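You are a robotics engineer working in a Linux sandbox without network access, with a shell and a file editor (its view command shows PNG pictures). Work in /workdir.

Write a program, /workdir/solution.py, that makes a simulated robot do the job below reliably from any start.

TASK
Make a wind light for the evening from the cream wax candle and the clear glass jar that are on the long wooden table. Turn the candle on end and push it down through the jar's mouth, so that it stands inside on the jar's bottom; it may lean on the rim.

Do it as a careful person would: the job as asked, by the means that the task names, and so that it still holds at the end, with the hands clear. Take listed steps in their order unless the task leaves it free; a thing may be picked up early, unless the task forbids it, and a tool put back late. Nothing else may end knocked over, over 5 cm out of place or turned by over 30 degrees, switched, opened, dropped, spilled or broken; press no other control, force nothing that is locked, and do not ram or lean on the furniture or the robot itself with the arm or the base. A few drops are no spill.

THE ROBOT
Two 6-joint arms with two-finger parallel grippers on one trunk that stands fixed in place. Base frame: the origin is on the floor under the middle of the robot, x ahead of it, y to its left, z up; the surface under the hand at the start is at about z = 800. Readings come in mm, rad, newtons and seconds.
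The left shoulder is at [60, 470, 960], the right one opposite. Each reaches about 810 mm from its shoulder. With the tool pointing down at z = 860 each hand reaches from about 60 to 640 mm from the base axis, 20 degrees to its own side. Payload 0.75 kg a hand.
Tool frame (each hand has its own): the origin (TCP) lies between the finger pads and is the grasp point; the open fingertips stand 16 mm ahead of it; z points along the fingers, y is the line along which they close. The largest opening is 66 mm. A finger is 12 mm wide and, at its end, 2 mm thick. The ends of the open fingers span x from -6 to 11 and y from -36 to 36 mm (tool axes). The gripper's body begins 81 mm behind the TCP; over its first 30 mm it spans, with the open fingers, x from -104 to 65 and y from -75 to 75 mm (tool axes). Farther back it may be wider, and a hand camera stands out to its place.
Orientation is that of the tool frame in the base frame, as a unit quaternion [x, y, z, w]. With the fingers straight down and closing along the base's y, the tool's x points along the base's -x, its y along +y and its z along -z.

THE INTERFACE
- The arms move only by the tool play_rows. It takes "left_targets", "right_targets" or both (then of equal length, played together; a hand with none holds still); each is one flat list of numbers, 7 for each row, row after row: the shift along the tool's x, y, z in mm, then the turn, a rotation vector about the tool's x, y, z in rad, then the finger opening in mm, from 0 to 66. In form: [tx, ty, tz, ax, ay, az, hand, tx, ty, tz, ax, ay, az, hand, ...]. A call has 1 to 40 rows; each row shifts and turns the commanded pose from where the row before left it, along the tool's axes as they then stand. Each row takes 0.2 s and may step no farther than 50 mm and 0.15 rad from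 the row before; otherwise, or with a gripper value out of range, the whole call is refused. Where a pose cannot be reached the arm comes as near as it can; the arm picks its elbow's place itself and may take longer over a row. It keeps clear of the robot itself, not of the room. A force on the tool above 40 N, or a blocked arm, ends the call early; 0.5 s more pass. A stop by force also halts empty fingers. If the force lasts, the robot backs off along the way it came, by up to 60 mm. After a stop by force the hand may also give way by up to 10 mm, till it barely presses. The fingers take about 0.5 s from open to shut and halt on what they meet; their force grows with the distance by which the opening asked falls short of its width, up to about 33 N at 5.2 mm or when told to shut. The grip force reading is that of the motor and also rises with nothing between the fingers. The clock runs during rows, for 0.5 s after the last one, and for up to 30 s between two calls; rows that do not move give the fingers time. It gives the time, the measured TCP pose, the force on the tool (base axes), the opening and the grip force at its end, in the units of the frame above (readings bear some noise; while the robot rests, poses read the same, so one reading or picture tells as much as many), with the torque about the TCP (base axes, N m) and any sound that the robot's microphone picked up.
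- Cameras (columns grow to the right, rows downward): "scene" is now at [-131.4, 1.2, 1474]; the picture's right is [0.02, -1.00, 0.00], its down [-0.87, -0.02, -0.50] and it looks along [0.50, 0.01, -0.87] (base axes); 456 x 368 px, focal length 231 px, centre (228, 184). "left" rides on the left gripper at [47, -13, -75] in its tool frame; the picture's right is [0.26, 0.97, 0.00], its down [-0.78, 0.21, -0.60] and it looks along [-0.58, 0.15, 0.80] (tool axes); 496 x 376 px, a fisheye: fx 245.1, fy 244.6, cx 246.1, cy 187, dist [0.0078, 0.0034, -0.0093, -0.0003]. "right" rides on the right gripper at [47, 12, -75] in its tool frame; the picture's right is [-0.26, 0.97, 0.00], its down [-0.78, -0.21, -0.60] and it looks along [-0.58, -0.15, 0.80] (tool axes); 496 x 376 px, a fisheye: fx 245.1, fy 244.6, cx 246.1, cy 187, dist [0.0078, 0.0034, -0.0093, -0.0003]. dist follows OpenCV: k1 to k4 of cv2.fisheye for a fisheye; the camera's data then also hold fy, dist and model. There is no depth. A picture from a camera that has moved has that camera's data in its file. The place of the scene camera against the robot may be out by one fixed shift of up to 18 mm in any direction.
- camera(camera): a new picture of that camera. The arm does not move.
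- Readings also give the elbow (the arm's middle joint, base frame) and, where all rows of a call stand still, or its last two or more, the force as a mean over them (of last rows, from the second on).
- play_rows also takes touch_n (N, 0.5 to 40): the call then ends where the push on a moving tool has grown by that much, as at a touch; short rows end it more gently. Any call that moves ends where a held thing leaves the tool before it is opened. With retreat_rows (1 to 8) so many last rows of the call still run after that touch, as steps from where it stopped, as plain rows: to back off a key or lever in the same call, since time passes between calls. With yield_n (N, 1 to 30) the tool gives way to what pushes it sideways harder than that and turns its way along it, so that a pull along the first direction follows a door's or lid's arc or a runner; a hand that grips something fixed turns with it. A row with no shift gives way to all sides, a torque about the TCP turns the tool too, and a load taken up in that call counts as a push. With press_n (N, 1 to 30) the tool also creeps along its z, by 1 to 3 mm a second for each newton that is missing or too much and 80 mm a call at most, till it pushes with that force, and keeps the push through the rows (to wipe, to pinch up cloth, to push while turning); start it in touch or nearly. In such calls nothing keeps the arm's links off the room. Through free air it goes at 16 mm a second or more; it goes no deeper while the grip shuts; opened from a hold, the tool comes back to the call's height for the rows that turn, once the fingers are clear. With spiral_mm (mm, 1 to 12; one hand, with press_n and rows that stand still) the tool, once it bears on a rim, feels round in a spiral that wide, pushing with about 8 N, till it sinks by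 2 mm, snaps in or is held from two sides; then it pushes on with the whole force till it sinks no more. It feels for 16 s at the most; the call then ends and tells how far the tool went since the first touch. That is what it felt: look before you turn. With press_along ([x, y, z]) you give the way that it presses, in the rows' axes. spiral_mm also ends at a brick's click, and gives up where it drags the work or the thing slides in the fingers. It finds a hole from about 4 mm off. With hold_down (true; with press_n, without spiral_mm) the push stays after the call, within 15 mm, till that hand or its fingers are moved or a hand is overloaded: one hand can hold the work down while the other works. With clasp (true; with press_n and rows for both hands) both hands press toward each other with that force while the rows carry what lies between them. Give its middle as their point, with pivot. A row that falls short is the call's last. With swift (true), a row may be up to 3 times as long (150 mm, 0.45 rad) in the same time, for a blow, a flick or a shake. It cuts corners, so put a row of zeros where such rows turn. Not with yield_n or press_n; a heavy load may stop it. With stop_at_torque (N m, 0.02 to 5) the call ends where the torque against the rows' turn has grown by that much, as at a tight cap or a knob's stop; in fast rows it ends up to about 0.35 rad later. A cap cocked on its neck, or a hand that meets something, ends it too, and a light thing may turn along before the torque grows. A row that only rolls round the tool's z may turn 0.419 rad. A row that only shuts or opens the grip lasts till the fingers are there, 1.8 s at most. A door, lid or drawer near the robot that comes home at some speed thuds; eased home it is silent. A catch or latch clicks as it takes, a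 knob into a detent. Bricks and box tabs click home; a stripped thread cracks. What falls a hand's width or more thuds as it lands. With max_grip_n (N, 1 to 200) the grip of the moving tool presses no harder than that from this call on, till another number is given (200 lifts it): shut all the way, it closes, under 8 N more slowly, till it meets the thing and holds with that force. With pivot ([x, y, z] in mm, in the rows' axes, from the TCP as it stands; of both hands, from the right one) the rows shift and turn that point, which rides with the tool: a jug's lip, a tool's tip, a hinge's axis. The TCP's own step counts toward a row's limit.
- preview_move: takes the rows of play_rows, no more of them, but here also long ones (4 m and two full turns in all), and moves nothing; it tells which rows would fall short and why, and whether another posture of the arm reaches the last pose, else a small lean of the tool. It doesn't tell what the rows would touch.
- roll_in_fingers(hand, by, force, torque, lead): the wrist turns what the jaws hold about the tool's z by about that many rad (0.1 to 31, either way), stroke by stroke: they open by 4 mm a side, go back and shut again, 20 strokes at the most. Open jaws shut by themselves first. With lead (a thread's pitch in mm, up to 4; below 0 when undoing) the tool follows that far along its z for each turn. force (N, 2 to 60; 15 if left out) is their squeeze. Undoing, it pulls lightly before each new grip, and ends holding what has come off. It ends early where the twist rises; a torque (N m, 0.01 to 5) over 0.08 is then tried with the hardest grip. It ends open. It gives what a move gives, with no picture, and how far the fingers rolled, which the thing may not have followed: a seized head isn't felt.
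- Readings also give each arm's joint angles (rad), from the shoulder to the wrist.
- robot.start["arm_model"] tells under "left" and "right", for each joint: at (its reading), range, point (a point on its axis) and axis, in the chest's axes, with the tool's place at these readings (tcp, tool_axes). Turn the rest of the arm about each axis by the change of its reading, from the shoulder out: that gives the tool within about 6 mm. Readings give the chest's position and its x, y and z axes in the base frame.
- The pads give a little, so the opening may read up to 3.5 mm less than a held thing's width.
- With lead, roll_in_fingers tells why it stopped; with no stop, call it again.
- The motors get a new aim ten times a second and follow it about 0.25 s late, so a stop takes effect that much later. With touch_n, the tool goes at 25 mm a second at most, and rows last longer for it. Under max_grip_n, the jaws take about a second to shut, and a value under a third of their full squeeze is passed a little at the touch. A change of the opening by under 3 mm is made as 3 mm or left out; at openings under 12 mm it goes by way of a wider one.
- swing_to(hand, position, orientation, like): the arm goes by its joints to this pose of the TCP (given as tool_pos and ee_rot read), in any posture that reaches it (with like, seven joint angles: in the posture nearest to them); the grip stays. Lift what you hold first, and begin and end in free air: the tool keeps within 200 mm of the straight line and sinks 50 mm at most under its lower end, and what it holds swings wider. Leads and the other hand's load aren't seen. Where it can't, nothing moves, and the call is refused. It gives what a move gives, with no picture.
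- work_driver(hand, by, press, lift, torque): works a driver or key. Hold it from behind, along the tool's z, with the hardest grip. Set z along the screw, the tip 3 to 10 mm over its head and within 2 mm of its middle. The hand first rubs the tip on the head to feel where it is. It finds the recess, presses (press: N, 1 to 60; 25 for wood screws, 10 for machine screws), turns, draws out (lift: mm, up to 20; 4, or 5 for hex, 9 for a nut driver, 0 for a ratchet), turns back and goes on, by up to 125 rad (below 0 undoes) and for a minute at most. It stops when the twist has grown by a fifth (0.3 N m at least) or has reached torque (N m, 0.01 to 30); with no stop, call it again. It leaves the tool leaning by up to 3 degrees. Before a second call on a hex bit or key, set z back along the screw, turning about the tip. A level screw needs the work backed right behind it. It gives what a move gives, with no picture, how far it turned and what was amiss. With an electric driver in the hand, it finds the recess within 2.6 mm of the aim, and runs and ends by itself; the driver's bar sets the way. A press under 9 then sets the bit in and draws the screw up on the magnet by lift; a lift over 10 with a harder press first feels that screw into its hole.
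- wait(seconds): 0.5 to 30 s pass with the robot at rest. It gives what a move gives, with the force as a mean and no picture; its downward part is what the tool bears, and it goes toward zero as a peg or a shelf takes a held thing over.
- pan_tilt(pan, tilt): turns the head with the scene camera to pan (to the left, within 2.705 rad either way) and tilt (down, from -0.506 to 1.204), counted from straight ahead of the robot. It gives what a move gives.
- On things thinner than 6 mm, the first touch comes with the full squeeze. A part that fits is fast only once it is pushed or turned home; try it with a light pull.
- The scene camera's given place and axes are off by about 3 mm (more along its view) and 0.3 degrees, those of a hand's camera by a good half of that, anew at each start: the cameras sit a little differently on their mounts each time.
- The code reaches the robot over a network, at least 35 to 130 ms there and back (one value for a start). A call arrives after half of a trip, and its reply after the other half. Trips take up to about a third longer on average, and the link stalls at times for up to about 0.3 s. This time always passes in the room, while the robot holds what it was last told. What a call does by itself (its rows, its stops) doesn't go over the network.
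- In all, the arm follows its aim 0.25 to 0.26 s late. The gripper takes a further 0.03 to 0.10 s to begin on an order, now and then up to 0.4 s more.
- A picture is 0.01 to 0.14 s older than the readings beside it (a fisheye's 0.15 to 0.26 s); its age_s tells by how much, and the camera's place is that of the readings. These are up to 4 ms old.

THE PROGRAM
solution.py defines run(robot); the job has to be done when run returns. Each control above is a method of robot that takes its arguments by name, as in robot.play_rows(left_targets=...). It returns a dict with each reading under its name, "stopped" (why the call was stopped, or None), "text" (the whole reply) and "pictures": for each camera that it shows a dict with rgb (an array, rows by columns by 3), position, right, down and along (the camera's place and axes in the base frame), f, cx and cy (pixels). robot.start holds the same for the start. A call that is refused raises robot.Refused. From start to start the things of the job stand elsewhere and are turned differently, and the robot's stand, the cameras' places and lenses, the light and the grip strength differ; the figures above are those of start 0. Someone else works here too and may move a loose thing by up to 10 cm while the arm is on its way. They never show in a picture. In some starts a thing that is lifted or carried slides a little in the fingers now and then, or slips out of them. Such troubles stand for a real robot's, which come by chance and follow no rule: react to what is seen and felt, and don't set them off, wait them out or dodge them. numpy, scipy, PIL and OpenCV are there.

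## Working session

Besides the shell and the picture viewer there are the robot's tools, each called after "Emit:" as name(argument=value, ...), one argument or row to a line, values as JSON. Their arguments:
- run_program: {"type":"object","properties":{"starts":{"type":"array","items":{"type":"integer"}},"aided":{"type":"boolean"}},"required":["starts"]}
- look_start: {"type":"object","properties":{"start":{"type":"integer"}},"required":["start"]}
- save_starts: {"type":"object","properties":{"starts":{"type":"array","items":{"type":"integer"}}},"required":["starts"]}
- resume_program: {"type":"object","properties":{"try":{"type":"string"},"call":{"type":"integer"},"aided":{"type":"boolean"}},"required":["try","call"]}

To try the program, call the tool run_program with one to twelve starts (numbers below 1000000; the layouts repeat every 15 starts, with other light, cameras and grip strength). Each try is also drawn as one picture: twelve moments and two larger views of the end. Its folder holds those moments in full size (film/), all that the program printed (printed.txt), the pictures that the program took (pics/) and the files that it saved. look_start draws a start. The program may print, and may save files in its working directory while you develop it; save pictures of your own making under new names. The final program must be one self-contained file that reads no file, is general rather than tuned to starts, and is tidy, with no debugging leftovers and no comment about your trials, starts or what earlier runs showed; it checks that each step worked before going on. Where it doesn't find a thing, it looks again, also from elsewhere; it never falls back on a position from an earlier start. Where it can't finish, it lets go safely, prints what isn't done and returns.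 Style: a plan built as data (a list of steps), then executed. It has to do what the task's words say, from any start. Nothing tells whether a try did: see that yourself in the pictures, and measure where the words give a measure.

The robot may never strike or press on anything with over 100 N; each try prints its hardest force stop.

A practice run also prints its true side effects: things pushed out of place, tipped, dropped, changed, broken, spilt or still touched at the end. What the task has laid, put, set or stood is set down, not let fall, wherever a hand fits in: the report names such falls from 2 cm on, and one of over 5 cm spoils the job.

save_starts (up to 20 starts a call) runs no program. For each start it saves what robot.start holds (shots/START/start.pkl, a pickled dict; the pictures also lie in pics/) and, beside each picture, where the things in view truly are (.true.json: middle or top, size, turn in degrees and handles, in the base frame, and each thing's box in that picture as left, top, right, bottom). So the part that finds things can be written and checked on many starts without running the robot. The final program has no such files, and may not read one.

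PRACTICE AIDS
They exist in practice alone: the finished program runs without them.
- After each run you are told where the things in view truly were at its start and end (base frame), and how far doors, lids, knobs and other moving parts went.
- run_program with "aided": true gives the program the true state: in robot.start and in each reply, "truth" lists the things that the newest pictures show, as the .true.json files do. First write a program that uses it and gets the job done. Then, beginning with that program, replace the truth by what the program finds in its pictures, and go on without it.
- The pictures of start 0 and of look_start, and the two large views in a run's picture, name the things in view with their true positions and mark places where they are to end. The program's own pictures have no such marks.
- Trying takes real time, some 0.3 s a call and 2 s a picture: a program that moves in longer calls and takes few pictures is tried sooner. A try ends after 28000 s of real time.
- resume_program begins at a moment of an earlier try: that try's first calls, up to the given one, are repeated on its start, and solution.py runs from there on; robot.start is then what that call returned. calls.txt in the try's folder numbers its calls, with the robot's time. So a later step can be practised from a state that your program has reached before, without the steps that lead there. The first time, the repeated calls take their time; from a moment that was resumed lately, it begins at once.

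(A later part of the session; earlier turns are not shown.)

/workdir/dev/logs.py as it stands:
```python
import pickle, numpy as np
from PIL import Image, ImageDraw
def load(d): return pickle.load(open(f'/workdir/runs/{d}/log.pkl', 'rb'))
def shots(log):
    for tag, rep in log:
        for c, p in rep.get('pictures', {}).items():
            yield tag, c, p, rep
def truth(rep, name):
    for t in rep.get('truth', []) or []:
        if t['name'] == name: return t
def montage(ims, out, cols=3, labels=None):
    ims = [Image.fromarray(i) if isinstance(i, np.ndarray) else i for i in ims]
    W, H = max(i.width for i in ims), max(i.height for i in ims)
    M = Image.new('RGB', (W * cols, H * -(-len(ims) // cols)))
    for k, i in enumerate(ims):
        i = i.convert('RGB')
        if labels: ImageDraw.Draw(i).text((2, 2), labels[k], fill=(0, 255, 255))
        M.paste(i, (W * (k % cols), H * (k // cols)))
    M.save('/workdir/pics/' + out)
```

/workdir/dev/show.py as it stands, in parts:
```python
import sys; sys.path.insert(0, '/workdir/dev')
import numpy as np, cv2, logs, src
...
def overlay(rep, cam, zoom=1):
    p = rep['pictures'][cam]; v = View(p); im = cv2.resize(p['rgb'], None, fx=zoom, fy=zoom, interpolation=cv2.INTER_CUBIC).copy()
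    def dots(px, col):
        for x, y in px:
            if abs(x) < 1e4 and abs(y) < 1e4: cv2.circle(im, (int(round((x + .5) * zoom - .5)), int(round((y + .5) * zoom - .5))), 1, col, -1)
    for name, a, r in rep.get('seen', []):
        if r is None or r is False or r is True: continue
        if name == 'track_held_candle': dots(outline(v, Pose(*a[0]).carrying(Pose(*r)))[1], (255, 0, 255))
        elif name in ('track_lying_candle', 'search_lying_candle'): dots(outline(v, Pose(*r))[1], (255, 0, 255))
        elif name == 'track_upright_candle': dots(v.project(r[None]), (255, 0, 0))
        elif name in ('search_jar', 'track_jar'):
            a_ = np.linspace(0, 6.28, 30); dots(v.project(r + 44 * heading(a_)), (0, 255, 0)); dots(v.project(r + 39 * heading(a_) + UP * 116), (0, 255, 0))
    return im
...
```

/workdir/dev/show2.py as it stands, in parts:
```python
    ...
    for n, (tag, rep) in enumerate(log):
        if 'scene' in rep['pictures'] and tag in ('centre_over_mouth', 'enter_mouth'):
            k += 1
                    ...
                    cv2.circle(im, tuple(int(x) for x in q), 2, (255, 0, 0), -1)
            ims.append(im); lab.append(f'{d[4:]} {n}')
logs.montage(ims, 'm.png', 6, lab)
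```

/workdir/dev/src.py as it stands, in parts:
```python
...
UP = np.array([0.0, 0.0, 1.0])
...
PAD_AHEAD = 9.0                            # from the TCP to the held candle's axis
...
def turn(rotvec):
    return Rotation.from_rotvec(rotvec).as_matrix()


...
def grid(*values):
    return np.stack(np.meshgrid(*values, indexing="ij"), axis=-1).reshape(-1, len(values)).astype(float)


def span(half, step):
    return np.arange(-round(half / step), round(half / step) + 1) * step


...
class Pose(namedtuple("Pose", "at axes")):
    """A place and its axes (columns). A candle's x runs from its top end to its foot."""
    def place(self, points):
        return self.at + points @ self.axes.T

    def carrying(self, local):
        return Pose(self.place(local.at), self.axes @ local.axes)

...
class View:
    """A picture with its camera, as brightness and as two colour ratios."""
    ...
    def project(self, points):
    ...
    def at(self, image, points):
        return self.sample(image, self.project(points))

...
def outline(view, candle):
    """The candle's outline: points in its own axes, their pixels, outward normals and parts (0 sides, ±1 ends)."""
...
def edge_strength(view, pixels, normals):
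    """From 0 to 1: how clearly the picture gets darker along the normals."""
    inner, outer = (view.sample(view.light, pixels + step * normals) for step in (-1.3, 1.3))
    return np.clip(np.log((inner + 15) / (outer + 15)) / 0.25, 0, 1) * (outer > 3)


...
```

View /workdir/pics/m.png

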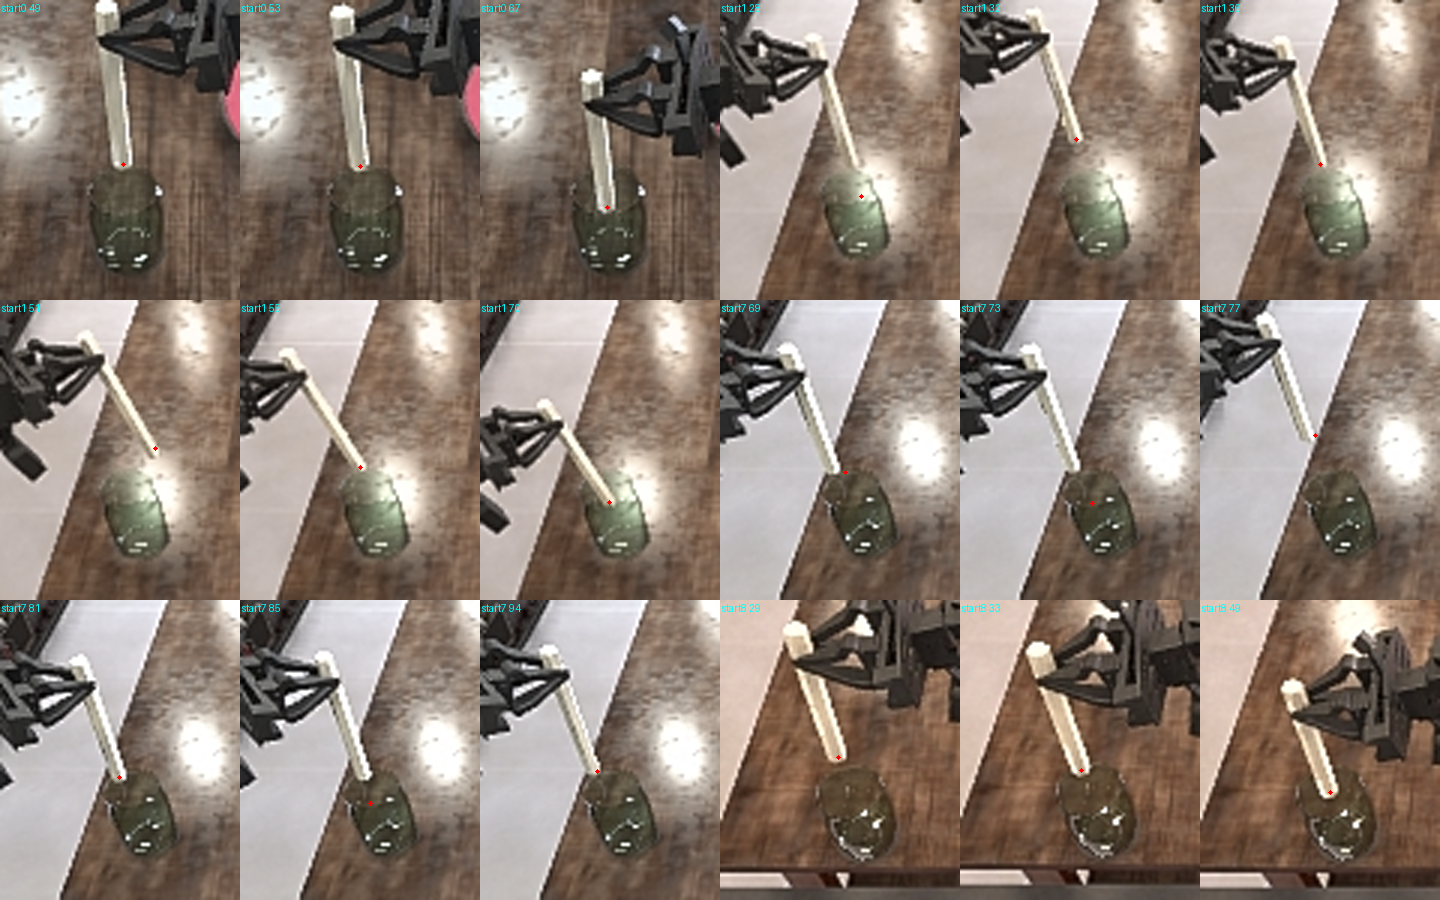

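```bash
cd /workdir && grep -n -A14 "## grip_candle" runs/004_start0/out.txt | cut -c1-200 | head -50; grep -h -B4 "passed its limit" runs/004_start3/out.txt | cut -c1-170 | head -24; sed -n '/## enter_mouth/,$p' runs/004_start8/out.txt | cut -c1-170
```

```text
16:## grip_candle call 10 ['right', '0.24434609527920614']
17-  play r 3 t 16.8 [ 295.8 -224.9  822.2] lag [1.8 2.4 5.8] F [1.6, 2.1, 6.5] w 46.1
18-  play r 1 t 17.6 [ 295.7 -225.2  819.7] lag [1.7 2.1 6.3] F [1.3, 2.2, 7.0] w 46.1
19-  play r 1 t 18.4 [ 296.2 -224.7  818.2] lag [2.2 2.5 7.8] F [1.2, 0.8, 12.7] w 46.2
20-  play r 1 t 19.1 [ 296.6 -224.8  818.1] lag [ 2.7  2.4 10.7] F [0.7, -3.2, 25.9] w 46.8
21-  play r 1 t 19.9 [ 297.2 -224.9  818. ] lag [ 3.6  2.4 13.6] F [-1.7, -8.6, 34.6] w 47.0
22-    track_lying_candle [16] <[ 295.  -164.2  808.1] x[ -4. 100.  -2.]> [array([73.,  0., 33., 27.]), array([100., 100., 100.,  52.])] 0.0s
23-  play r 3 t 20.8 [ 297.6 -223.8  818.3] lag [0. 0. 0.] F [-1.5, -2.7, 3.6] w 43.3
24-Setback: stopped in row 1 (right hand): the force on the tool passed its limit at 78 N (the readings are from after the stop); the commanded pose is now the measured one.
25-## draw_back call 17 []
26-  play r 3 t 22.0 [ 292.1 -225.3  817.8] lag [-5.5 -1.5 -0.5] F [-2.4, -2.6, 1.1] w 46.8
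27-  play r 11 t 24.7 [ 294.1 -223.8  969.1] lag [ -3.5   0.  -10.9] F [-0.6, 0.3, -9.1] w 46.8
28-## survey call 19 []
29-  play r 21 t 29.5 [ 336.4 -426.  1093. ] lag [ 6.4  4.  -7. ] F [0.3, 0.3, -9.4] w 65.8
30-    search_jar [22] [414.6  70.2 800. ] [] 0.2s
--
43:## grip_candle call 30 ['right', '0.24434609527920614']
44-  play r 3 t 40.9 [ 287.7 -224.8  827. ] lag [-2.9  0.7  5.2] F [2.0, 2.4, 6.7] w 45.8
45-  play r 1 t 41.7 [ 287.4 -224.7  823. ] lag [-3.2  0.8  4.2] F [2.7, 2.1, 7.3] w 45.8
46-  play r 1 t 42.4 [ 287.4 -225.1  819.9] lag [-3.3  0.4  4.1] F [2.9, 2.3, 6.5] w 45.8
47-  play r 1 t 43.2 [ 287.4 -225.2  817.3] lag [-3.4  0.2  4.5] F [2.9, 0.3, 11.6] w 45.9
48-  play r 1 t 44.0 [ 287.7 -225.2  817.3] lag [-3.2  0.1  7.5] F [-0.1, -5.1, 22.0] w 46.3
49-  play r 1 t 44.8 [ 287.9 -225.4  817.2] lag [-3.  -0.2 10.4] F [1.8, -6.5, 31.8] w 46.8
50-  play r 1 t 45.5 [ 288.  -225.3  817.3] lag [-2.8 -0.3 13.5] F [-2.3, -11.1, 37.9] w 46.9
51-    track_lying_candle [38] <[ 285.7 -162.6  808.7] x[ -2. 100.  -2.]> [array([ 96.,   0., 100.,  51.]), array([ 81.,   0., 100.,  43.]), array([100., 100., 100.,  51.])] 0.0s
52-  play r 3 t 47.5 [ 286.7 -225.3  817.2] lag [-4.1 -0.3 13.4] F [-0.9, 1.0, 0.2] w 18.8
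53-## lift_candle call 39 ['right']
54-  play r 5 t 49.1 [ 284.6 -228.4  852.3] lag [-6.2 -3.4  3.5] F [-1.9, -0.8, -10.5] w 18.8
55-    track_held_candle [41] <[-58.9  -0.8  23.3] x[-97.  -2.  26.]> [array([ 96., 100., 100.,  48.])] 0.0s
56-  play r 7 t 51.2 [ 289.4 -227.6  974.1] lag [-1.4 -2.6  2.2] F [-1.0, 1.1, -10.7] w 18.8
57-## turn_on_end call 42 ['right', '1.4737649525836434']
  play r 1 t 29.4 [ 297.8 -333.1  818.3] lag [3.6 1.1 4.8] F [2.8, 1.8, 6.6] w 45.9
  play r 1 t 30.2 [ 297.9 -333.1  817. ] lag [3.7 1.  6.5] F [0.8, 0.4, 16.2] w 45.9
  play r 1 t 31.1 [ 298.  -333.1  816.9] lag [3.7 0.8 9.4] F [-3.7, -2.1, 30.8] w 45.6
  play r 1 t 32.2 [ 298.  -332.9  817. ] lag [0. 0. 0.] F [-4.6, -1.3, 5.5] w 45.6
Setback: stopped in row 1 (right hand): the force on the tool passed its limit at 51 N (the readings are from after the stop); the commanded pose is now the measured one.
--
  play r 1 t 48.1 [ 299.1 -333.9  819. ] lag [3.2 2.1 3.3] F [3.3, 0.6, 7.9] w 45.9
  play r 1 t 49.0 [ 298.6 -334.5  817.1] lag [2.8 1.5 4.4] F [-0.8, -0.2, 17.7] w 45.9
  play r 1 t 49.8 [ 298.8 -334.5  817. ] lag [2.9 1.3 7.3] F [-4.8, -2.8, 29.9] w 46.2
  play r 1 t 51.0 [ 298.7 -334.4  817.1] lag [0. 0. 0.] F [-4.4, -1.2, 6.1] w 46.2
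Setback: stopped in row 1 (right hand): the force on the tool passed its limit at 43 N (the readings are from after the stop); the commanded pose is now the measured one.
--
  play r 1 t 66.7 [ 298.5 -333.7  818.2] lag [3.7 2.2 3.3] F [2.8, 1.2, 7.2] w 45.9
  play r 1 t 67.5 [ 298.1 -333.9  817. ] lag [3.4 2.  5.1] F [-1.7, -1.6, 20.5] w 45.9
  play r 1 t 68.4 [ 298.3 -333.8  816.9] lag [3.6 2.  8. ] F [-5.2, -4.1, 34.3] w 45.6
  play r 1 t 69.3 [ 298.1 -333.7  817. ] lag [0. 0. 0.] F [-4.3, -2.4, 4.4] w 45.6
Setback: stopped in row 1 (right hand): the force on the tool passed its limit at 53 N (the readings are from after the stop); the commanded pose is now the measured one.
--
  play r 1 t 84.9 [ 299.6 -334.2  819.5] lag [3.6 2.2 3.5] F [3.6, 0.5, 6.6] w 45.9
  play r 1 t 85.8 [ 298.8 -334.3  816.9] lag [3.  2.  3.9] F [0.0, -0.3, 14.3] w 45.9
  play r 1 t 86.6 [ 299.1 -334.3  816.8] lag [3.2 1.9 6.8] F [-3.9, -1.9, 30.0] w 46.2
  play r 1 t 87.7 [ 298.9 -334.3  816.9] lag [0. 0. 0.] F [-5.5, -1.4, 5.0] w 46.2
Setback: stopped in row 1 (right hand): the force on the tool passed its limit at 50 N (the readings are from after the stop); the commanded pose is now the measured one.
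--
## enter_mouth call 34 ['right']
  play r 1 t 44.5 [ 265.2  195.1 1082.7] lag [ 0.4  1.3 -7.9] F [8.8, 15.5, 2.9] w 18.6
  play r 1 t 45.3 [ 264.8  194.3 1076. ] lag [ 0.   0.5 -9.6] F [9.2, 16.7, 2.0] w 18.6
  play r 1 t 46.2 [ 264.6  194.4 1074.1] lag [-0.3  0.3 -6.5] F [4.6, 5.9, 1.3] w 18.6
  play r 1 t 47.0 [ 264.6  194.5 1073.8] lag [-0.5  0.2 -1.8] F [6.8, 10.5, 3.0] w 18.6
  play r 1 t 47.8 [ 264.5  194.2 1071.2] lag [-0.7 -0.3  0.6] F [5.3, 9.9, 3.2] w 18.6
  play r 1 t 48.6 [ 264.3  194.1 1069.7] lag [-1.1 -0.6  4.1] F [4.6, 7.2, 4.1] w 18.6
  play r 1 t 49.5 [ 264.   194.  1067.8] lag [-1.7 -1.   7.2] F [2.7, 5.0, 4.9] w 18.6
  play r 1 t 50.3 [ 264.   193.8 1065.2] lag [-2.1 -1.6  9.6] F [0.2, -0.2, 3.5] w 18.6
  play r 1 t 51.1 [ 265.   194.7 1060.8] lag [-1.4 -1.1 10.2] F [1.2, -0.8, 5.2] w 18.6
  play r 1 t 52.0 [ 265.1  194.7 1056.5] lag [-1.4 -1.2 10.9] F [1.8, 2.5, 5.8] w 18.6
  play r 1 t 52.8 [ 265.3  194.6 1051.7] lag [-1.2 -1.4 11.1] F [3.0, 1.9, 5.0] w 18.6
  play r 1 t 53.7 [ 265.4  194.7 1047. ] lag [-1.1 -1.5 11.4] F [2.8, 2.7, 5.6] w 18.6
  play r 1 t 54.5 [ 265.9  195.6 1041.9] lag [-0.5 -0.7 11.3] F [1.4, 1.7, 5.1] w 18.6
    track_held_candle [48] <[-52.5  -2.   26.1] x[-96.  -0.  28.]> [array([ 90., 100., 100.,  34.])] 0.0s
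    search_jar [49] [272.5 207.8 800. ] [] 0.1s
    track_jar [50] [250.7 192.2 801.9] [] 0.0s
    track_upright_candle [49] [272.1 211.3 898.6] [array([ 83., 100., 100.,  50.]), array([ 92., 100., 100.,  54.])] 0.0s
    track_upright_candle [50] [258.6 195.3 899.1] [array([ 88., 100., 100.,  45.])] 0.0s
    foot_offset [] [ 3.8  4.6 95.3] [array([ 88., 100., 100.,  45.])] 0.2s
      truth [273.0, 204.0, 993.0] 92 122.0 [903.0, 1084.0] [264.0, 203.0, 806.0] kin foot [264.9 207.4 894.3]
  play r 1 t 55.9 [ 264.7  193.4 1031. ] lag [0.9 0.3 0.4] F [5.9, 9.5, 2.2] w 18.6
## push_to_bottom call 51 ['right']
  play r 8 t 58.1 [264.7 192.2 985.2] lag [ 0.9 -0.9 11.8] F [1.8, 3.4, 5.5] w 18.6
  play r 1 t 59.0 [264.8 192.7 980.7] lag [ 1.  -0.4 11.3] F [2.6, 2.2, 4.4] w 18.6
  play r 1 t 59.8 [264.5 192.6 976.6] lag [ 0.7 -0.3 11.2] F [0.5, 2.8, 4.5] w 18.6
  play r 1 t 60.6 [265.  192.5 972.3] lag [ 1.2 -0.3 10.9] F [0.4, 2.5, 4.9] w 18.6
  play r 1 t 61.5 [265.1 192.4 967.3] lag [ 1.4 -0.3  9.9] F [1.2, 3.5, 5.2] w 18.6
  play r 1 t 62.3 [265.4 192.6 963. ] lag [ 1.8 -0.1  9.6] F [-0.8, -1.0, 5.5] w 18.6
  play r 1 t 63.2 [265.7 192.8 959.5] lag [ 2.3  0.3 10.1] F [-0.4, -0.2, 4.0] w 18.6
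  play r 1 t 64.0 [265.3 192.7 956.7] lag [ 2.2  0.3 11.3] F [0.7, 3.2, 4.9] w 18.6
  play r 1 t 64.8 [265.6 192.7 951.7] lag [ 2.7  0.5 10.3] F [0.6, 1.7, 5.3] w 18.6
  play r 1 t 65.7 [265.2 192.3 948.4] lag [ 2.6  0.2 11. ] F [0.5, 4.0, 5.5] w 18.6
  play r 1 t 66.5 [265.3 192.6 948.4] lag [ 2.8  0.6 15. ] F [-1.6, -1.7, 7.4] w 18.6
  play r 1 t 67.3 [265.3 192.8 948.5] lag [ 3.   0.9 19.1] F [1.2, 4.0, 8.2] w 18.6
  play r 1 t 68.2 [265.3 193.2 948.5] lag [ 3.2  1.5 23.1] F [1.0, 3.3, 10.4] w 18.4
    track_held_candle [65] <[-52.4  -2.4  24.5] x[-97.  -1.  26.]> [array([ 90., 100., 100.,  44.])] 0.0s
## let_go call 65 ['right']
  play r 3 t 69.9 [263.7 191.9 935. ] lag [1.6 0.2 9.6] F [0.3, -0.9, 5.4] w 65.5
  play r 6 t 71.8 [268.6 125.3 928.6] lag [ -1.3   0.3 -16.4] F [8.8, 17.7, -8.0] w 65.5
  play r 6 t 73.6 [ 268.5  126.8 1033.5] lag [ -1.4   1.8 -21.5] F [1.2, 0.3, -8.4] w 65.5
## check_wind_light call 68 ['left']
    search_jar [69] [266.5 207.4 800. ] [] 0.1s
    candle_in_jar [69] True [array([100.,  67., 100.,  47.]), array([100., 100., 100.,  68.])] 0.1s
  play l 15 t 77.7 [ 327.2  429.9 1100.8] lag [-3.  -0.2  0.8] F [-10.4, 0.2, -7.7] w 66.0
  play r 28 t 83.9 [ 332.6 -430.8 1096.5] lag [ 2.5 -0.8 -3.5] F [13.3, 2.5, 5.0] w 65.5
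The candle stands in the jar.
```

```bash
cd /workdir && cat > solution.py <<'EOF'
import numpy as np
from scipy.spatial.transform import Rotation
def run(robot):
    r = dict(robot.start)
    w = r['right_grip_width']; hand = 0.0 if w < 30 else 46.0
    def show(tag, rep):
        print(tag, rep['clock'], rep['right_tool_pos'], rep['right_force'], rep['right_grip_width'], rep['stopped'], '|', [l for l in rep['text'].splitlines() if ':' not in l[:22]][:3])
    show('start', r)
    down = (Rotation.from_quat(r['right_ee_rot']).as_matrix().T @ [0, 0, -1.0]).tolist()
    for n in (1, 1, 5):
        rep = robot.play_rows(right_targets=[0, 0, 0, 0, 0, 0, hand] * n, press_n=3, press_along=down); show(f'press {n}', rep)
    print(rep['text'][:500])
    show('still', robot.play_rows(right_targets=[0, 0, 0, 0, 0, 0, hand] * 3))
    show('fingers', robot.play_rows(right_targets=[0, 0, 0, 0, 0, 0, 66.0 if hand == 0 else 0.0] * 3))
    for k in range(4):
        show('up10', robot.play_rows(right_targets=[*(-10 * np.array(down)), 0, 0, 0, 66.0 if hand == 0 else 0.0]))
EOF
sed -n 1,16p runs/004_start14/calls.txt | cut -c1-150; sed -n 50,56p runs/004_start8/calls.txt | cut -c1-150
```

```text
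1 3.6 s play_rows
2 6.1 s play_rows
3 7.2 s pan_tilt
4 7.3 s camera
5 11.6 s play_rows
6 11.6 s camera
7 13.3 s play_rows
8 13.3 s camera
9 14.5 s play_rows
10 14.6 s camera
11 15.8 s play_rows
12 16.5 s play_rows
13 17.3 s play_rows
14 18.0 s play_rows
15 18.8 s play_rows
16 19.6 s play_rows
50 55.0 s camera
51 55.9 s play_rows
52 58.1 s play_rows
53 59.0 s play_rows
54 59.8 s play_rows
55 60.6 s play_rows
56 61.5 s play_rows
```

Emit:
resume_program(
  try="004_start14",
  call=10,
)

```text
start 14: the program ran to its end; ended at 23 s after 9 calls; force stops 0; side effects: none; picture: runs/005_start14/film.png
truly, at the start (base frame, mm): wax candle middle [356.0, -213.0, 809.0], turned -106.0 degrees; jar top [472.0, 144.0, 806.0], turned -155.0 degrees; preserving jar middle [472.0, 144.0, 858.0], turned -155.0 degrees; quilted pot pad middle [690.0, -165.0, 807.0]
truly, at the end (base frame, mm): wax candle middle [356.0, -213.0, 809.0], turned -106.0 degrees; jar top [472.0, 144.0, 806.0], turned -155.0 degrees; quilted pot pad middle [690.0, -165.0, 807.0]; preserving jar middle [472.0, 144.0, 858.0], turned -155.0 degrees
start 14.6 [338.9, -272.0, 849.6] [2.2, 0.8, 7.2] 46.0 None | ['taken']
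press 1 15.3 [338.8, -271.9, 848.2] [2.4, 0.8, 6.0] 46.0 None | ["right joints allow a turn about the tool's z of: [3.84, -2.094]"]
press 1 16.1 [339.1, -271.8, 847.1] [2.9, 1.4, 6.8] 46.0 None | ["right joints allow a turn about the tool's z of: [3.84, -2.094]"]
press 5 17.6 [339.1, -271.7, 841.2] [1.8, 0.9, 6.4] 46.0 None | ["right joints allow a turn about the tool's z of: [3.84, -2.094]"]
clock: 17.6
left_tool_pos: [330.9, 430.1, 1096.9]
left_ee_rot: [-0.002, 1.0, -0.005, -0.005]
left_force: [5.4, -0.8, 1.0]
left_mean force: [6.78, -1.55, 1.27]
left_torque: [0.07, -0.08, 0.04]
left_grip_width: 66.0
left_grip_force: 0.2
left_joint angles: [0.138, -0.271, 0.0, 1.737, 0.012, 1.686, 0.141]
left_elbow: [36.9, 473.1, 1265.0]
right_tool_pos: [339.1, -271.7, 841.2]
right_ee_rot: [-0.61, 0.789, 0.036, 0.057]
right_force: [1.8, 0.9, 6.4]
right_mean force: [2.19, 0.59, 6.61]
right_torque: [
still 18.8 [338.8, -271.8, 840.7] [1.4, -0.4, 6.1] 46.0 None | ["right joints allow a turn about the tool's z of: [3.84, -2.094]"]
fingers 20.2 [338.0, -271.9, 840.1] [-4.6, -2.9, 2.8] 0.0 None | ["right joints allow a turn about the tool's z of: [3.84, -2.094]"]
up10 21.0 [333.4, -274.9, 839.9] [-1.3, -1.5, -7.0] 0.0 None | ["right joints allow a turn about the tool's z of: [3.84, -2.094]"]
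up10 21.8 [332.6, -275.1, 846.8] [-1.2, -0.5, -10.2] 0.0 None | ["right joints allow a turn about the tool's z of: [3.84, -2.094]"]
up10 22.6 [332.6, -274.8, 857.0] [0.3, -1.0, -10.6] 0.0 None | ["right joints allow a turn about the tool's z of: [3.84, -2.094]"]
up10 23.3 [333.7, -274.2, 866.5] [0.1, -0.2, -9.1] 0.0 None | ["right joints allow a turn about the tool's z of: [3.84, -2.094]"]
```

Emit:
resume_program(
  try="004_start8",
  call=51,
)

```text
start 8: the program ran to its end; ended at 65 s after 9 calls; force stops 0; side effects: candle was not pressed home; picture: runs/006_start8/film.png
truly, at the start (base frame, mm): wax candle middle [294.0, -21.0, 809.0], turned 58.0 degrees; jar top [264.0, 203.0, 806.0], turned -100.0 degrees; preserving jar middle [264.0, 203.0, 858.0], turned -100.0 degrees; quilted pot pad middle [690.0, -165.0, 807.0]
truly, at the end (base frame, mm): wax candle middle [269.0, 203.0, 896.0], turned -65.0 degrees; jar top [264.0, 203.0, 806.0], turned -100.0 degrees; preserving jar middle [264.0, 203.0, 858.0], turned -100.0 degrees
start 55.9 [264.5, 193.3, 1031.2] [6.3, 8.4, 1.5] 18.6 None | ["right joints allow a turn about the tool's z of: [1.396, -4.538]"]
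press 1 56.7 [264.2, 192.9, 1029.2] [5.6, 9.2, 3.1] 18.6 None | ["right joints allow a turn about the tool's z of: [1.396, -4.538]"]
press 1 57.6 [264.2, 192.9, 1029.2] [2.6, 1.9, 1.7] 18.6 None | ["right joints allow a turn about the tool's z of: [1.396, -4.538]"]
press 5 59.2 [263.7, 192.4, 1024.9] [2.4, 2.2, 4.9] 18.6 None | ["right joints allow a turn about the tool's z of: [1.571, -4.538]"]
clock: 59.2
left_tool_pos: [193.7, 352.6, 1120.2]
left_ee_rot: [0.511, 0.842, -0.087, 0.148]
left_force: [3.2, -1.3, 1.9]
left_mean force: [3.92, -0.61, 2.59]
left_torque: [0.04, 0.15, -0.1]
left_grip_width: 66.0
left_grip_force: 0.0
left_joint angles: [0.52, -0.778, 0.0, 2.035, 0.18, 1.588, -0.539]
left_elbow: [-86.2, 554.2, 1214.9]
right_tool_pos: [263.7, 192.4, 1024.9]
right_ee_rot: [0.524, 0.6, 0.407, -0.447]
right_force: [2.4, 2.2, 4.9]
right_mean force: [2.91, 3.1, 3.61]
right_torque: [-0.
still 60.5 [263.7, 192.4, 1024.3] [2.5, 0.4, 5.1] 18.6 None | ["right joints allow a turn about the tool's z of: [1.571, -4.538]"]
fingers 62.1 [263.6, 192.4, 1023.4] [1.2, 2.3, 5.5] 65.8 None | ["right joints allow a turn about the tool's z of: [1.571, -4.538]"]
up10 62.9 [263.5, 191.8, 1021.0] [-8.4, -14.7, -0.9] 65.8 None | ["right joints allow a turn about the tool's z of: [1.571, -4.538]"]
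up10 63.8 [264.0, 192.2, 1022.3] [-5.8, -8.9, -3.9] 65.8 None | ["right joints allow a turn about the tool's z of: [1.396, -4.538]"]
up10 64.6 [264.1, 192.8, 1025.1] [-3.7, -5.5, -5.4] 65.8 None | ["right joints allow a turn about the tool's z of: [1.396, -4.538]"]
up10 65.4 [264.8, 194.0, 1032.1] [-3.2, -2.8, -6.9] 65.8 None | ["right joints allow a turn about the tool's z of: [1.396, -4.712]"]
```

```bash
cd /workdir && cat > solution.py <<'EOF'
import numpy as np
from scipy.spatial.transform import Rotation
def run(robot):
    r = dict(robot.start)
    w = r['right_grip_width']; hand = 0.0 if w < 30 else 46.0
    def show(tag, rep):
        print(tag, rep['clock'], rep['right_tool_pos'], rep['right_force'], rep['right_grip_width'], rep['stopped'], '|', [l[:200] for l in rep['text'].splitlines() if not l.startswith(('left', 'right', 'clock', 'chest', 'head', 'taken'))][:3])
    show('start', r)
    down = (Rotation.from_quat(r['right_ee_rot']).as_matrix().T @ [0, 0, -1.0]).tolist()
    for n in (20, 20, 10, 10) + ((20, 10) if hand == 0 else ()):
        rep = robot.play_rows(right_targets=[0, 0, 0, 0, 0, 0, hand] * n, press_n=4, press_along=down); show(f'press {n}', rep)
    show('still', robot.play_rows(right_targets=[0, 0, 0, 0, 0, 0, hand] * 3))
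    show('fingers', robot.play_rows(right_targets=[0, 0, 0, 0, 0, 0, 66.0 if hand == 0 else 0.0] * 3))
    for k in range(4):
        show('up10', robot.play_rows(right_targets=[*(-10 * np.array(down)), 0, 0, 0, 66.0 if hand == 0 else 0.0]))
EOF
```

```text
(no output)
```

Emit:
resume_program(
  try="004_start14",
  call=10,
)

```text
start 14: the program ran to its end; ended at 34 s after 10 calls; force stops 1, the hardest at 52 N; side effects: candle is still touched; picture: runs/007_start14/film.png
truly, at the start (base frame, mm): wax candle middle [356.0, -213.0, 809.0], turned -106.0 degrees; jar top [472.0, 144.0, 806.0], turned -155.0 degrees; preserving jar middle [472.0, 144.0, 858.0], turned -155.0 degrees; quilted pot pad middle [690.0, -165.0, 807.0]
truly, at the end (base frame, mm): wax candle middle [342.0, -210.0, 838.0], turned -107.0 degrees; jar top [472.0, 144.0, 806.0], turned -155.0 degrees; quilted pot pad middle [690.0, -165.0, 807.0]; preserving jar middle [472.0, 144.0, 858.0], turned -155.0 degrees
start 14.6 [338.6, -272.0, 849.6] [2.8, 0.7, 6.5] 46.0 None | []
press 20 19.1 [339.6, -271.3, 818.0] [4.4, -0.5, 15.8] 46.0 None | []
press 20 23.7 [339.5, -271.3, 818.0] [3.5, -1.7, 15.8] 45.9 None | []
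press 10 26.3 [339.5, -271.3, 818.0] [1.2, -1.0, 6.9] 45.9 None | []
press 10 28.8 [339.5, -271.3, 818.0] [1.1, -1.3, 17.8] 45.9 None | []
still 30.0 [339.6, -271.3, 818.0] [1.3, -1.3, 17.9] 46.0 None | []
fingers 30.9 [329.8, -267.4, 817.5] [-1.4, -1.6, -0.9] 18.7 stopped in row 1 (right hand): the force on the tool passed its limit at 52 N (the readings are from after the stop); the commanded pose is now the measured one | ['stops so far: 1, the hardest at 52 N', 'stopped in row 1 (right hand): the force on the tool passed its limit at 52 N (the readings are from after the stop); the commanded pose is now the measured one']
up10 31.7 [325.4, -269.8, 818.3] [1.2, 1.8, -11.0] 18.6 None | ['stops so far: 1, the hardest at 52 N']
up10 32.4 [324.6, -270.5, 827.6] [-0.6, -0.5, -11.1] 18.6 None | ['stops so far: 1, the hardest at 52 N']
up10 33.2 [325.0, -270.1, 837.4] [-1.2, -0.9, -10.5] 18.6 None | ['stops so far: 1, the hardest at 52 N']
up10 34.0 [325.4, -269.9, 847.3] [0.4, -0.9, -10.8] 18.6 None | ['stops so far: 1, the hardest at 52 N']
```

Emit:
resume_program(
  try="004_start8",
  call=51,
)

```text
start 8: the program ran to its end; ended at 84 s after 12 calls; force stops 0; side effects: none; picture: runs/008_start8/film.png
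truly, at the start (base frame, mm): wax candle middle [294.0, -21.0, 809.0], turned 58.0 degrees; jar top [264.0, 203.0, 806.0], turned -100.0 degrees; preserving jar middle [264.0, 203.0, 858.0], turned -100.0 degrees; quilted pot pad middle [690.0, -165.0, 807.0]
truly, at the end (base frame, mm): wax candle middle [272.0, 204.0, 896.0], turned -34.0 degrees; jar top [264.0, 203.0, 806.0], turned -100.0 degrees; preserving jar middle [264.0, 203.0, 858.0], turned -100.0 degrees
start 55.9 [264.5, 193.3, 1031.2] [6.3, 8.4, 1.5] 18.6 None | []
press 20 60.5 [264.7, 193.9, 979.1] [0.6, 1.0, 4.5] 18.6 None | []
press 20 65.2 [265.9, 195.0, 948.3] [-0.5, 0.1, 8.5] 18.4 None | []
press 10 67.8 [265.8, 195.0, 948.3] [0.6, -0.2, 8.4] 18.4 None | []
press 10 70.4 [265.7, 195.1, 948.3] [-1.2, -4.5, 10.1] 18.4 None | []
press 20 75.0 [265.6, 195.2, 948.3] [-1.7, -4.2, 8.3] 18.4 None | []
press 10 77.7 [265.5, 195.3, 948.2] [-1.6, -3.7, 8.7] 18.4 None | []
still 78.9 [265.4, 195.3, 948.2] [-1.6, -4.0, 8.1] 18.4 None | []
fingers 80.5 [264.6, 194.5, 937.4] [0.7, 2.6, 3.7] 65.8 None | []
up10 81.4 [263.2, 193.6, 934.4] [3.8, 6.7, -1.4] 65.8 None | []
up10 82.2 [262.4, 192.5, 930.9] [3.7, 5.9, -4.7] 65.8 None | []
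up10 83.0 [261.8, 191.5, 929.8] [0.0, 3.2, -8.5] 65.8 None | []
up10 83.8 [261.9, 191.9, 939.1] [0.1, -0.4, -9.0] 65.8 None | []
```

```bash
cd /workdir && cat > dev/t5.py <<'EOF'
import sys; sys.path.insert(0, '/workdir/dev')
from show import *
ims, lab = [], []
def evidence(p, b, wood):
    a, c = (cv2.GaussianBlur(x['rgb'].astype(np.float32), (0, 0), 0.5) for x in (p, b))
    gain = np.median((a + 5) / (c + 5), axis=(0, 1))
    d = np.abs(a / gain - c).max(axis=2)
    changed = np.clip((d - 8) / 22, 0, 1)
    waxy = np.clip((a[..., 1:].mean(2) / wood - 1.25) / 0.5, 0, 1)
    return changed + waxy - 1, gain, np.median(d)
for d in sys.argv[1:]:
    log = logs.load(d); k = 0
    b = [rep['pictures']['scene'] for tag, rep in log if tag == 'survey' and 'scene' in rep['pictures']][0]
    for n, (tag, rep) in enumerate(log):
        if 'scene' in rep['pictures'] and tag in ('centre_over_mouth', 'enter_mouth', 'check_wind_light'):
            k += 1
            if k > 5 and tag != 'check_wind_light': continue
            p = rep['pictures']['scene']; v = View(p); vb = View(b)
            jar = [r for nm, a, r in rep['seen'] if nm == 'search_jar'][0]
            if jar is None: continue
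            wood = np.median(vb.at(vb.light, grid(span(200, 10), span(200, 10), [800]) + [450, 0, 0]))
            e, gain, nz = evidence(p, b, wood)
            print(d, n, gain.round(2), nz.round(1), wood, np.abs(v.axes - vb.axes).max())
            c = v.project(jar + UP * 150).astype(int)
            im = np.pad(np.dstack([(e * 127 + 128).astype(np.uint8)] * 3), ((60, 60), (60, 60), (0, 0)))[c[1] + 5:c[1] + 105, c[0] + 20:c[0] + 100]
            im = cv2.resize(im, None, fx=3, fy=3, interpolation=cv2.INTER_CUBIC).copy()
            ims.append(im); lab.append(f'{d[4:]} {n}')
logs.montage(ims, 'm.png', 6, lab)
EOF
python dev/t5.py 004_start0 004_start1 004_start7 004_start8
```

```text
004_start0 49 [0.96 0.96 0.96] 2.8 86.0715 0.0
004_start0 53 [0.96 0.96 0.96] 2.8 86.0715 0.0
004_start0 67 [0.96 0.96 0.96] 2.8 86.0715 0.0
004_start0 82 [0.96 0.96 0.96] 2.7 86.0715 9.999999999999994e-05
004_start1 28 [1.02 1.02 1.02] 1.3 82.00645 0.00010000000000000005
004_start1 32 [1.02 1.02 1.02] 1.3 82.00645 0.00010000000000000005
004_start1 36 [1.02 1.02 1.03] 1.3 82.00645 0.00010000000000000005
004_start1 51 [1.02 1.02 1.02] 1.3 82.00645 0.00010000000000000005
004_start1 55 [1.02 1.02 1.03] 1.3 82.00645 0.0
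004_start1 83 [1.02 1.02 1.02] 1.3 82.00645 0.00010000000000000005
004_start7 69 [1.06 1.06 1.06] 1.5 88.13837 9.999999999999999e-05
004_start7 73 [1.06 1.06 1.06] 1.5 88.13837 0.0
004_start7 77 [1.06 1.06 1.07] 1.5 88.13837 0.0
004_start7 81 [1.06 1.06 1.06] 1.5 88.13837 0.0
004_start7 85 [1.06 1.06 1.06] 1.5 88.13837 0.0
004_start7 164 [1.06 1.06 1.06] 1.5 88.13837 0.0
004_start8 29 [1. 1. 1.] 3.1 92.04251 0.0
004_start8 33 [1. 1. 1.] 3.1 92.04251 0.0
004_start8 49 [1. 1. 1.] 3.2 92.04251 0.0
004_start8 69 [1. 1. 1.] 3.2 92.04251 0.0
```

View /workdir/pics/m.png

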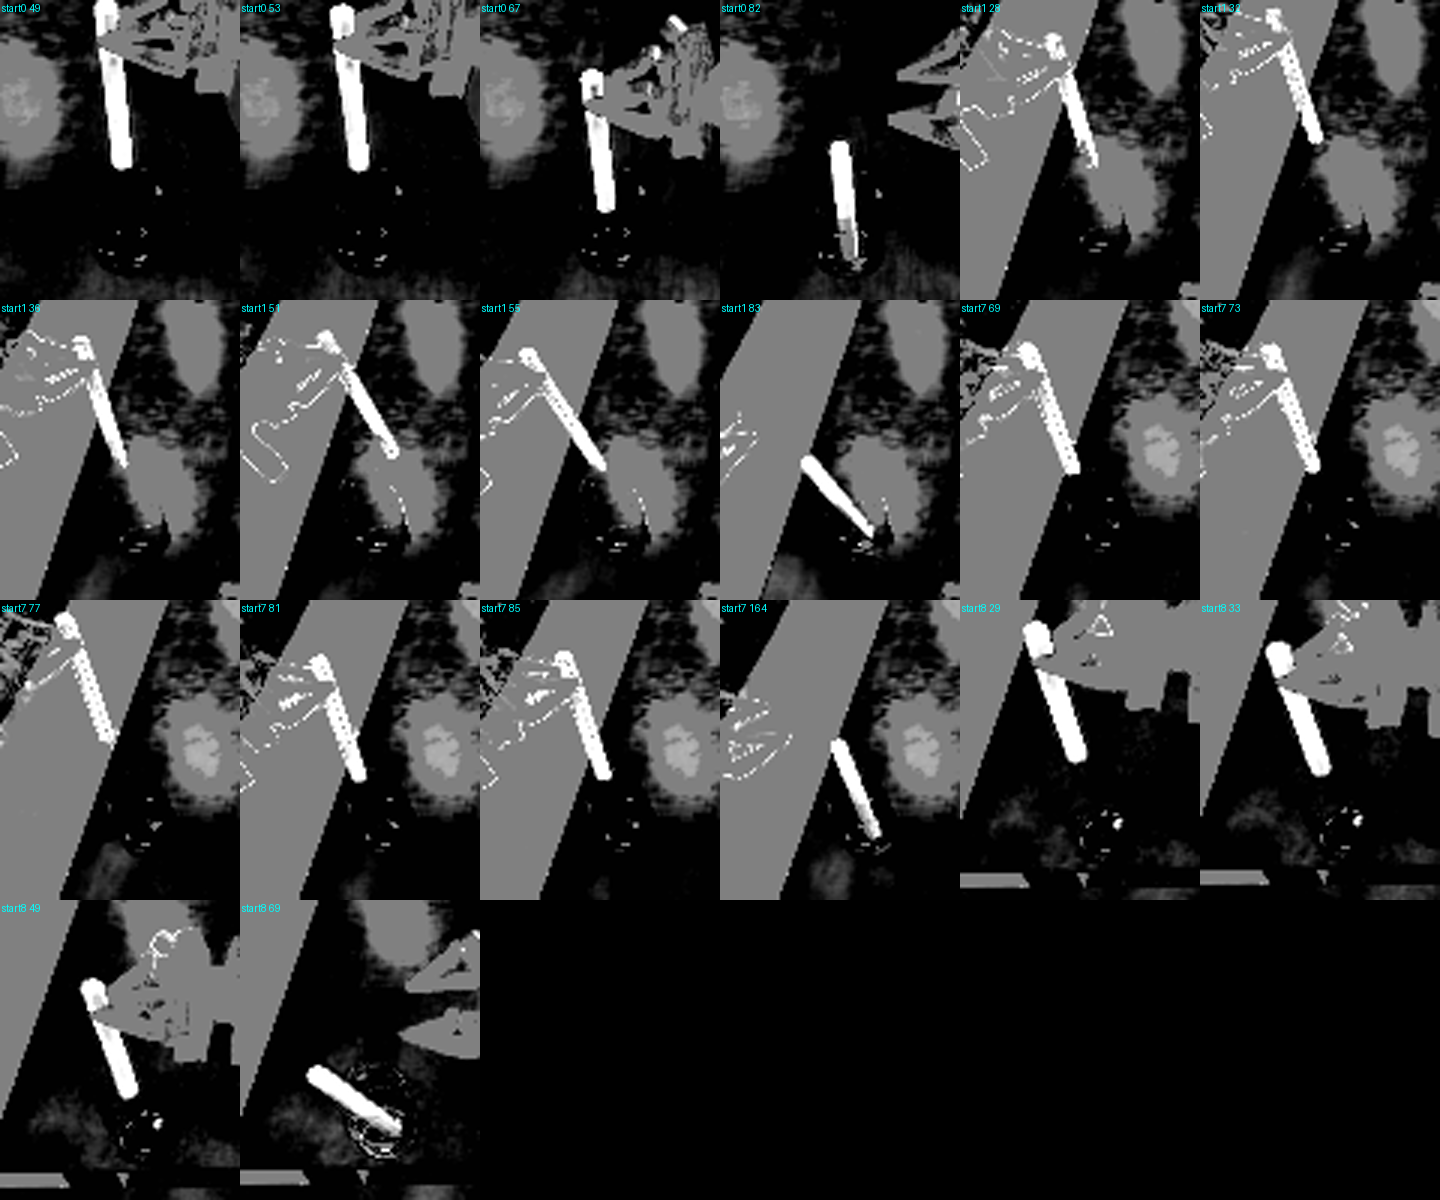

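```bash
cd /workdir && python - <<'EOF'
import sys; sys.path.insert(0,'dev')
import logs
log = logs.load('004_start1')
for n in (27, 28, 55, 70): print(n, logs.truth(log[n][1], 'wax candle'))
print(logs.truth(log[28][1], 'jar'), logs.truth(log[28][1], 'preserving jar'))
for d in ('004_start0','004_start7','004_start8'):
    log = logs.load(d)
    for n,(t,r) in enumerate(log):
        if t in ('centre_over_mouth',) and 'scene' in r['pictures']:
            print(d, n, logs.truth(r,'wax candle')); break
EOF
```

```text
27 {'name': 'wax candle', 'centre': [571.0, 257.0, 1038.0], 'size': [180.0, 20.0, 17.0], 'yaw': 67.0, 'tilt': 91, 'foot_top_z': [948.0, 1128.0]}
28 {'name': 'wax candle', 'centre': [571.0, 257.0, 1038.0], 'size': [180.0, 20.0, 17.0], 'yaw': 68.0, 'tilt': 91, 'foot_top_z': [948.0, 1128.0]}
55 {'name': 'wax candle', 'centre': [570.0, 296.0, 1027.0], 'size': [180.0, 20.0, 17.0], 'yaw': 99.0, 'tilt': 104, 'foot_top_z': [937.0, 1117.0]}
70 {'name': 'wax candle', 'centre': [568.0, 297.0, 962.0], 'size': [180.0, 20.0, 17.0], 'yaw': 105.0, 'tilt': 104, 'foot_top_z': [872.0, 1052.0]}
{'name': 'jar', 'top': [561.0, 269.0, 806.0], 'size': [57.0, 57.0], 'yaw': -159.0} {'name': 'preserving jar', 'centre': [561.0, 269.0, 858.0], 'size': [88.0, 88.0, 116.0], 'yaw': -159.0, 'tilt': 0, 'foot_top_z': [800.0, 916.0]}
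004_start0 49 {'name': 'wax candle', 'centre': [408.0, 69.0, 1054.0], 'size': [180.0, 20.0, 17.0], 'yaw': -163.0, 'tilt': 89, 'foot_top_z': [964.0, 1144.0]}
004_start7 69 {'name': 'wax candle', 'centre': [478.0, 306.0, 1041.0], 'size': [180.0, 20.0, 17.0], 'yaw': 72.0, 'tilt': 88, 'foot_top_z': [950.0, 1131.0]}
004_start8 29 {'name': 'wax candle', 'centre': [278.0, 202.0, 1059.0], 'size': [180.0, 20.0, 17.0], 'yaw': 124.0, 'tilt': 92, 'foot_top_z': [968.0, 1149.0]}
```

```bash
cd /workdir && cat > dev/t6.py <<'EOF'
import sys, time; sys.path.insert(0, '/workdir/dev')
from show import *
np.set_printoptions(precision=2, suppress=True, linewidth=200)
def track(view, tool, hold):
    points, _, normals, parts = outline(view, tool.carrying(hold))
    pinch = hold.at - (hold.at - PAD_AHEAD * UP) @ hold.axes[:, 0] * hold.axes[:, 0]
    def moved(options):
        swings = turn(options[:, 2:] * [0, 1, 0])
        return pinch + options[:, 1:2] * UP + np.einsum('nij,nj->ni', swings, hold.at - pinch + options[:, :1] * hold.axes[:, 0]), swings @ hold.axes
    def seen(options):
        centres, axes = moved(options)
        pixels = view.project(tool.place(centres[:, None] + points @ axes.transpose(0, 2, 1)))
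        strength = np.max([edge_strength(view, pixels + k * normals, normals) for k in (-1, 1)], axis=0)
        return np.column_stack([strength[:, parts == part].mean(axis=1) for part in (0, -1, 1)])
    options = grid(span(24, 1), span(3, 3), span(0.5, 0.0125))
    s = seen(options)
    k = np.argmax(s.sum(axis=1) - np.minimum(np.abs(options) @ [0.04, 0.03, 2], 0.3))
    c, a = moved(options[k:k + 1])
    return Pose(c[0], a[0]), options[k], s[k], seen(np.zeros((1, 3)))[0]
ims, lab = [], []
for d in sys.argv[1:]:
    log = logs.load(d); ref = None
    for n, (tag, rep) in enumerate(log):
        for name, a, r in rep.get('seen', []):
            if name != 'track_held_candle': continue
            if tag == 'lift_candle': ref = Pose(*r); print(d, 'ref', ref.at, ref.axes[:, 0])
            v = View(list(rep['pictures'].values())[0]); t = time.time()
            h, o, s, s0 = track(v, Pose(*a[0]), ref)
            print(n, tag, o, s, s0, round(time.time() - t, 1))
EOF
python dev/t6.py 004_start0 004_start1 004_start7 004_start8
```

```text
004_start0 ref [-58.87  -0.79  23.32] [-0.97 -0.02  0.26]
41 lift_candle [0. 0. 0.] [0.95 1.   1.  ] [0.95 1.   1.  ] 0.2
45 turn_on_end [-1.  0.  0.] [0.91 0.97 1.  ] [0.92 0.34 1.  ] 0.2
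48 centre_over_mouth [-1.  0.  0.] [0.9 1.  1. ] [0.9  0.39 1.  ] 0.2
52 centre_over_mouth [-1.  0.  0.] [0.86 1.   1.  ] [0.85 0.36 1.  ] 0.2
66 enter_mouth [-1.   -3.    0.01] [0.9  0.96 1.  ] [0.81 0.62 1.  ] 0.2
78 push_to_bottom [-1.  0.  0.] [0.9 1.  1. ] [0.91 0.35 1.  ] 0.2
004_start1 ref [-57.64  -1.61  19.93] [-0.97  0.01  0.26]
21 lift_candle [0. 0. 0.] [0.94 1.   1.  ] [0.94 1.   1.  ] 0.2
25 turn_on_end [-1.  0.  0.] [0.8  0.57 1.  ] [0.79 0.4  1.  ] 0.2
27 centre_over_mouth [-1.  0.  0.] [0.83 0.59 1.  ] [0.84 0.42 0.99] 0.2
31 centre_over_mouth [0. 0. 0.] [0.82 0.56 0.97] [0.82 0.56 0.97] 0.2
35 centre_over_mouth [ 0.   -3.    0.01] [0.79 0.56 0.98] [0.66 0.56 1.  ] 0.2
48 turn_on_end [0.   0.   0.03] [0.79 0.64 1.  ] [0.78 0.66 0.52] 0.2
50 centre_over_mouth [ 0.   -3.    0.04] [0.7  1.   0.55] [0.66 0.71 0.21] 0.2
54 centre_over_mouth [ 1.   -3.    0.03] [0.76 1.   1.  ] [0.74 0.72 0.73] 0.2
69 enter_mouth [ 0.   -3.    0.04] [0.83 0.89 0.86] [0.78 0.83 0.74] 0.2
79 push_to_bottom [-1.    0.    0.03] [0.74 0.74 0.97] [0.74 0.67 0.39] 0.2
004_start7 ref [-53.58   0.84  24.66] [-0.95  0.01  0.3 ]
23 lift_candle [0. 0. 0.] [0.93 1.   1.  ] [0.93 1.   1.  ] 0.2
004_start7 ref [-58.51  -0.26  22.04] [-0.98  0.01  0.22]
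62 lift_candle [0. 0. 0.] [0.89 1.   1.  ] [0.89 1.   1.  ] 0.2
66 turn_on_end [ 0.    3.   -0.01] [0.77 1.   1.  ] [0.52 0.95 1.  ] 0.2
68 centre_over_mouth [-7.    3.   -0.03] [0.62 0.62 1.  ] [0.5  0.35 1.  ] 0.2
72 centre_over_mouth [ 1.    3.   -0.01] [0.52 0.34 1.  ] [0.35 0.28 1.  ] 0.2
76 centre_over_mouth [-8.    3.   -0.03] [0.61 0.63 0.9 ] [0.49 0.23 0.99] 0.2
80 centre_over_mouth [ 1.    3.   -0.01] [0.74 0.64 1.  ] [0.59 0.62 1.  ] 0.2
84 centre_over_mouth [ 1.    3.   -0.01] [0.54 0.68 1.  ] [0.37 0.65 0.92] 0.2
91 turn_on_end [2.   0.   0.03] [0.59 1.   0.72] [0.43 0.04 0.49] 0.2
93 centre_over_mouth [2.   0.   0.03] [0.56 1.   0.76] [0.4  0.07 0.49] 0.2
97 centre_over_mouth [2.   0.   0.03] [0.61 0.99 0.74] [0.51 0.01 0.48] 0.2
101 centre_over_mouth [2.   0.   0.04] [0.46 0.46 0.56] [0.23 0.04 0.49] 0.2
105 centre_over_mouth [2.   0.   0.03] [0.56 0.99 0.69] [0.39 0.02 0.4 ] 0.2
109 centre_over_mouth [3.   0.   0.01] [0.49 0.99 0.71] [0.39 0.02 0.53] 0.2
116 turn_on_end [2.   0.   0.03] [0.47 0.99 0.7 ] [0.31 0.05 0.56] 0.2
118 centre_over_mouth [2.   0.   0.03] [0.57 1.   0.73] [0.42 0.05 0.5 ] 0.2
122 centre_over_mouth [2.   0.   0.04] [0.46 0.83 0.61] [0.28 0.02 0.47] 0.2
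128 turn_on_end [3.   0.   0.01] [0.57 0.99 0.85] [0.54 0.03 0.8 ] 0.2
130 centre_over_mouth [2.   0.   0.01] [0.58 1.   0.79] [0.55 0.04 0.61] 0.2
134 centre_over_mouth [2.   0.   0.01] [0.59 1.   0.72] [0.57 0.03 0.56] 0.2
148 enter_mouth [2.   0.   0.03] [0.57 1.   0.73] [0.52 0.07 0.54] 0.2
160 push_to_bottom [ 2.    0.   -0.03] [0.71 0.89 0.84] [0.72 0.18 0.52] 0.2
004_start8 ref [-54.37  -0.33  24.41] [-0.96 -0.    0.27]
22 lift_candle [0. 0. 0.] [0.96 1.   1.  ] [0.96 1.   1.  ] 0.2
25 turn_on_end [-3.    0.    0.01] [0.77 0.84 1.  ] [0.71 0.26 0.46] 0.2
28 centre_over_mouth [-3.   -3.    0.04] [0.89 1.   1.  ] [0.87 0.33 0.48] 0.2
32 centre_over_mouth [-2.   -3.    0.04] [0.83 1.   0.98] [0.77 0.34 0.57] 0.2
48 enter_mouth [-3.    0.    0.01] [0.76 0.99 1.  ] [0.79 0.34 0.48] 0.2
65 push_to_bottom [-23.     0.    -0.06] [0.64 1.   1.  ] [0.61 0.34 0.86] 0.2
```

```bash
cd /workdir && python - <<'EOF'
import sys; sys.path.insert(0,'dev')
from show import *
ims, lab = [], []
for d, ns in (('004_start7', (62, 66, 68, 72, 76, 91, 101, 160)), ('004_start8', (22, 25, 48, 65))):
    log = logs.load(d)
    for n in ns:
        rep = log[n][1]; c = list(rep['pictures'])[0]
        name, a, r = [s for s in rep['seen'] if s[0] == 'track_held_candle'][0]
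        if n == ns[0]: ref = r
        rep['seen'] = [(name, a, ref)]
        ims.append(overlay(rep, c, 2)[80:680, 300:700]); lab.append(f'{d} {n}')
logs.montage(ims, 'm.png', 4, lab)
EOF
```

```text
(no output)
```

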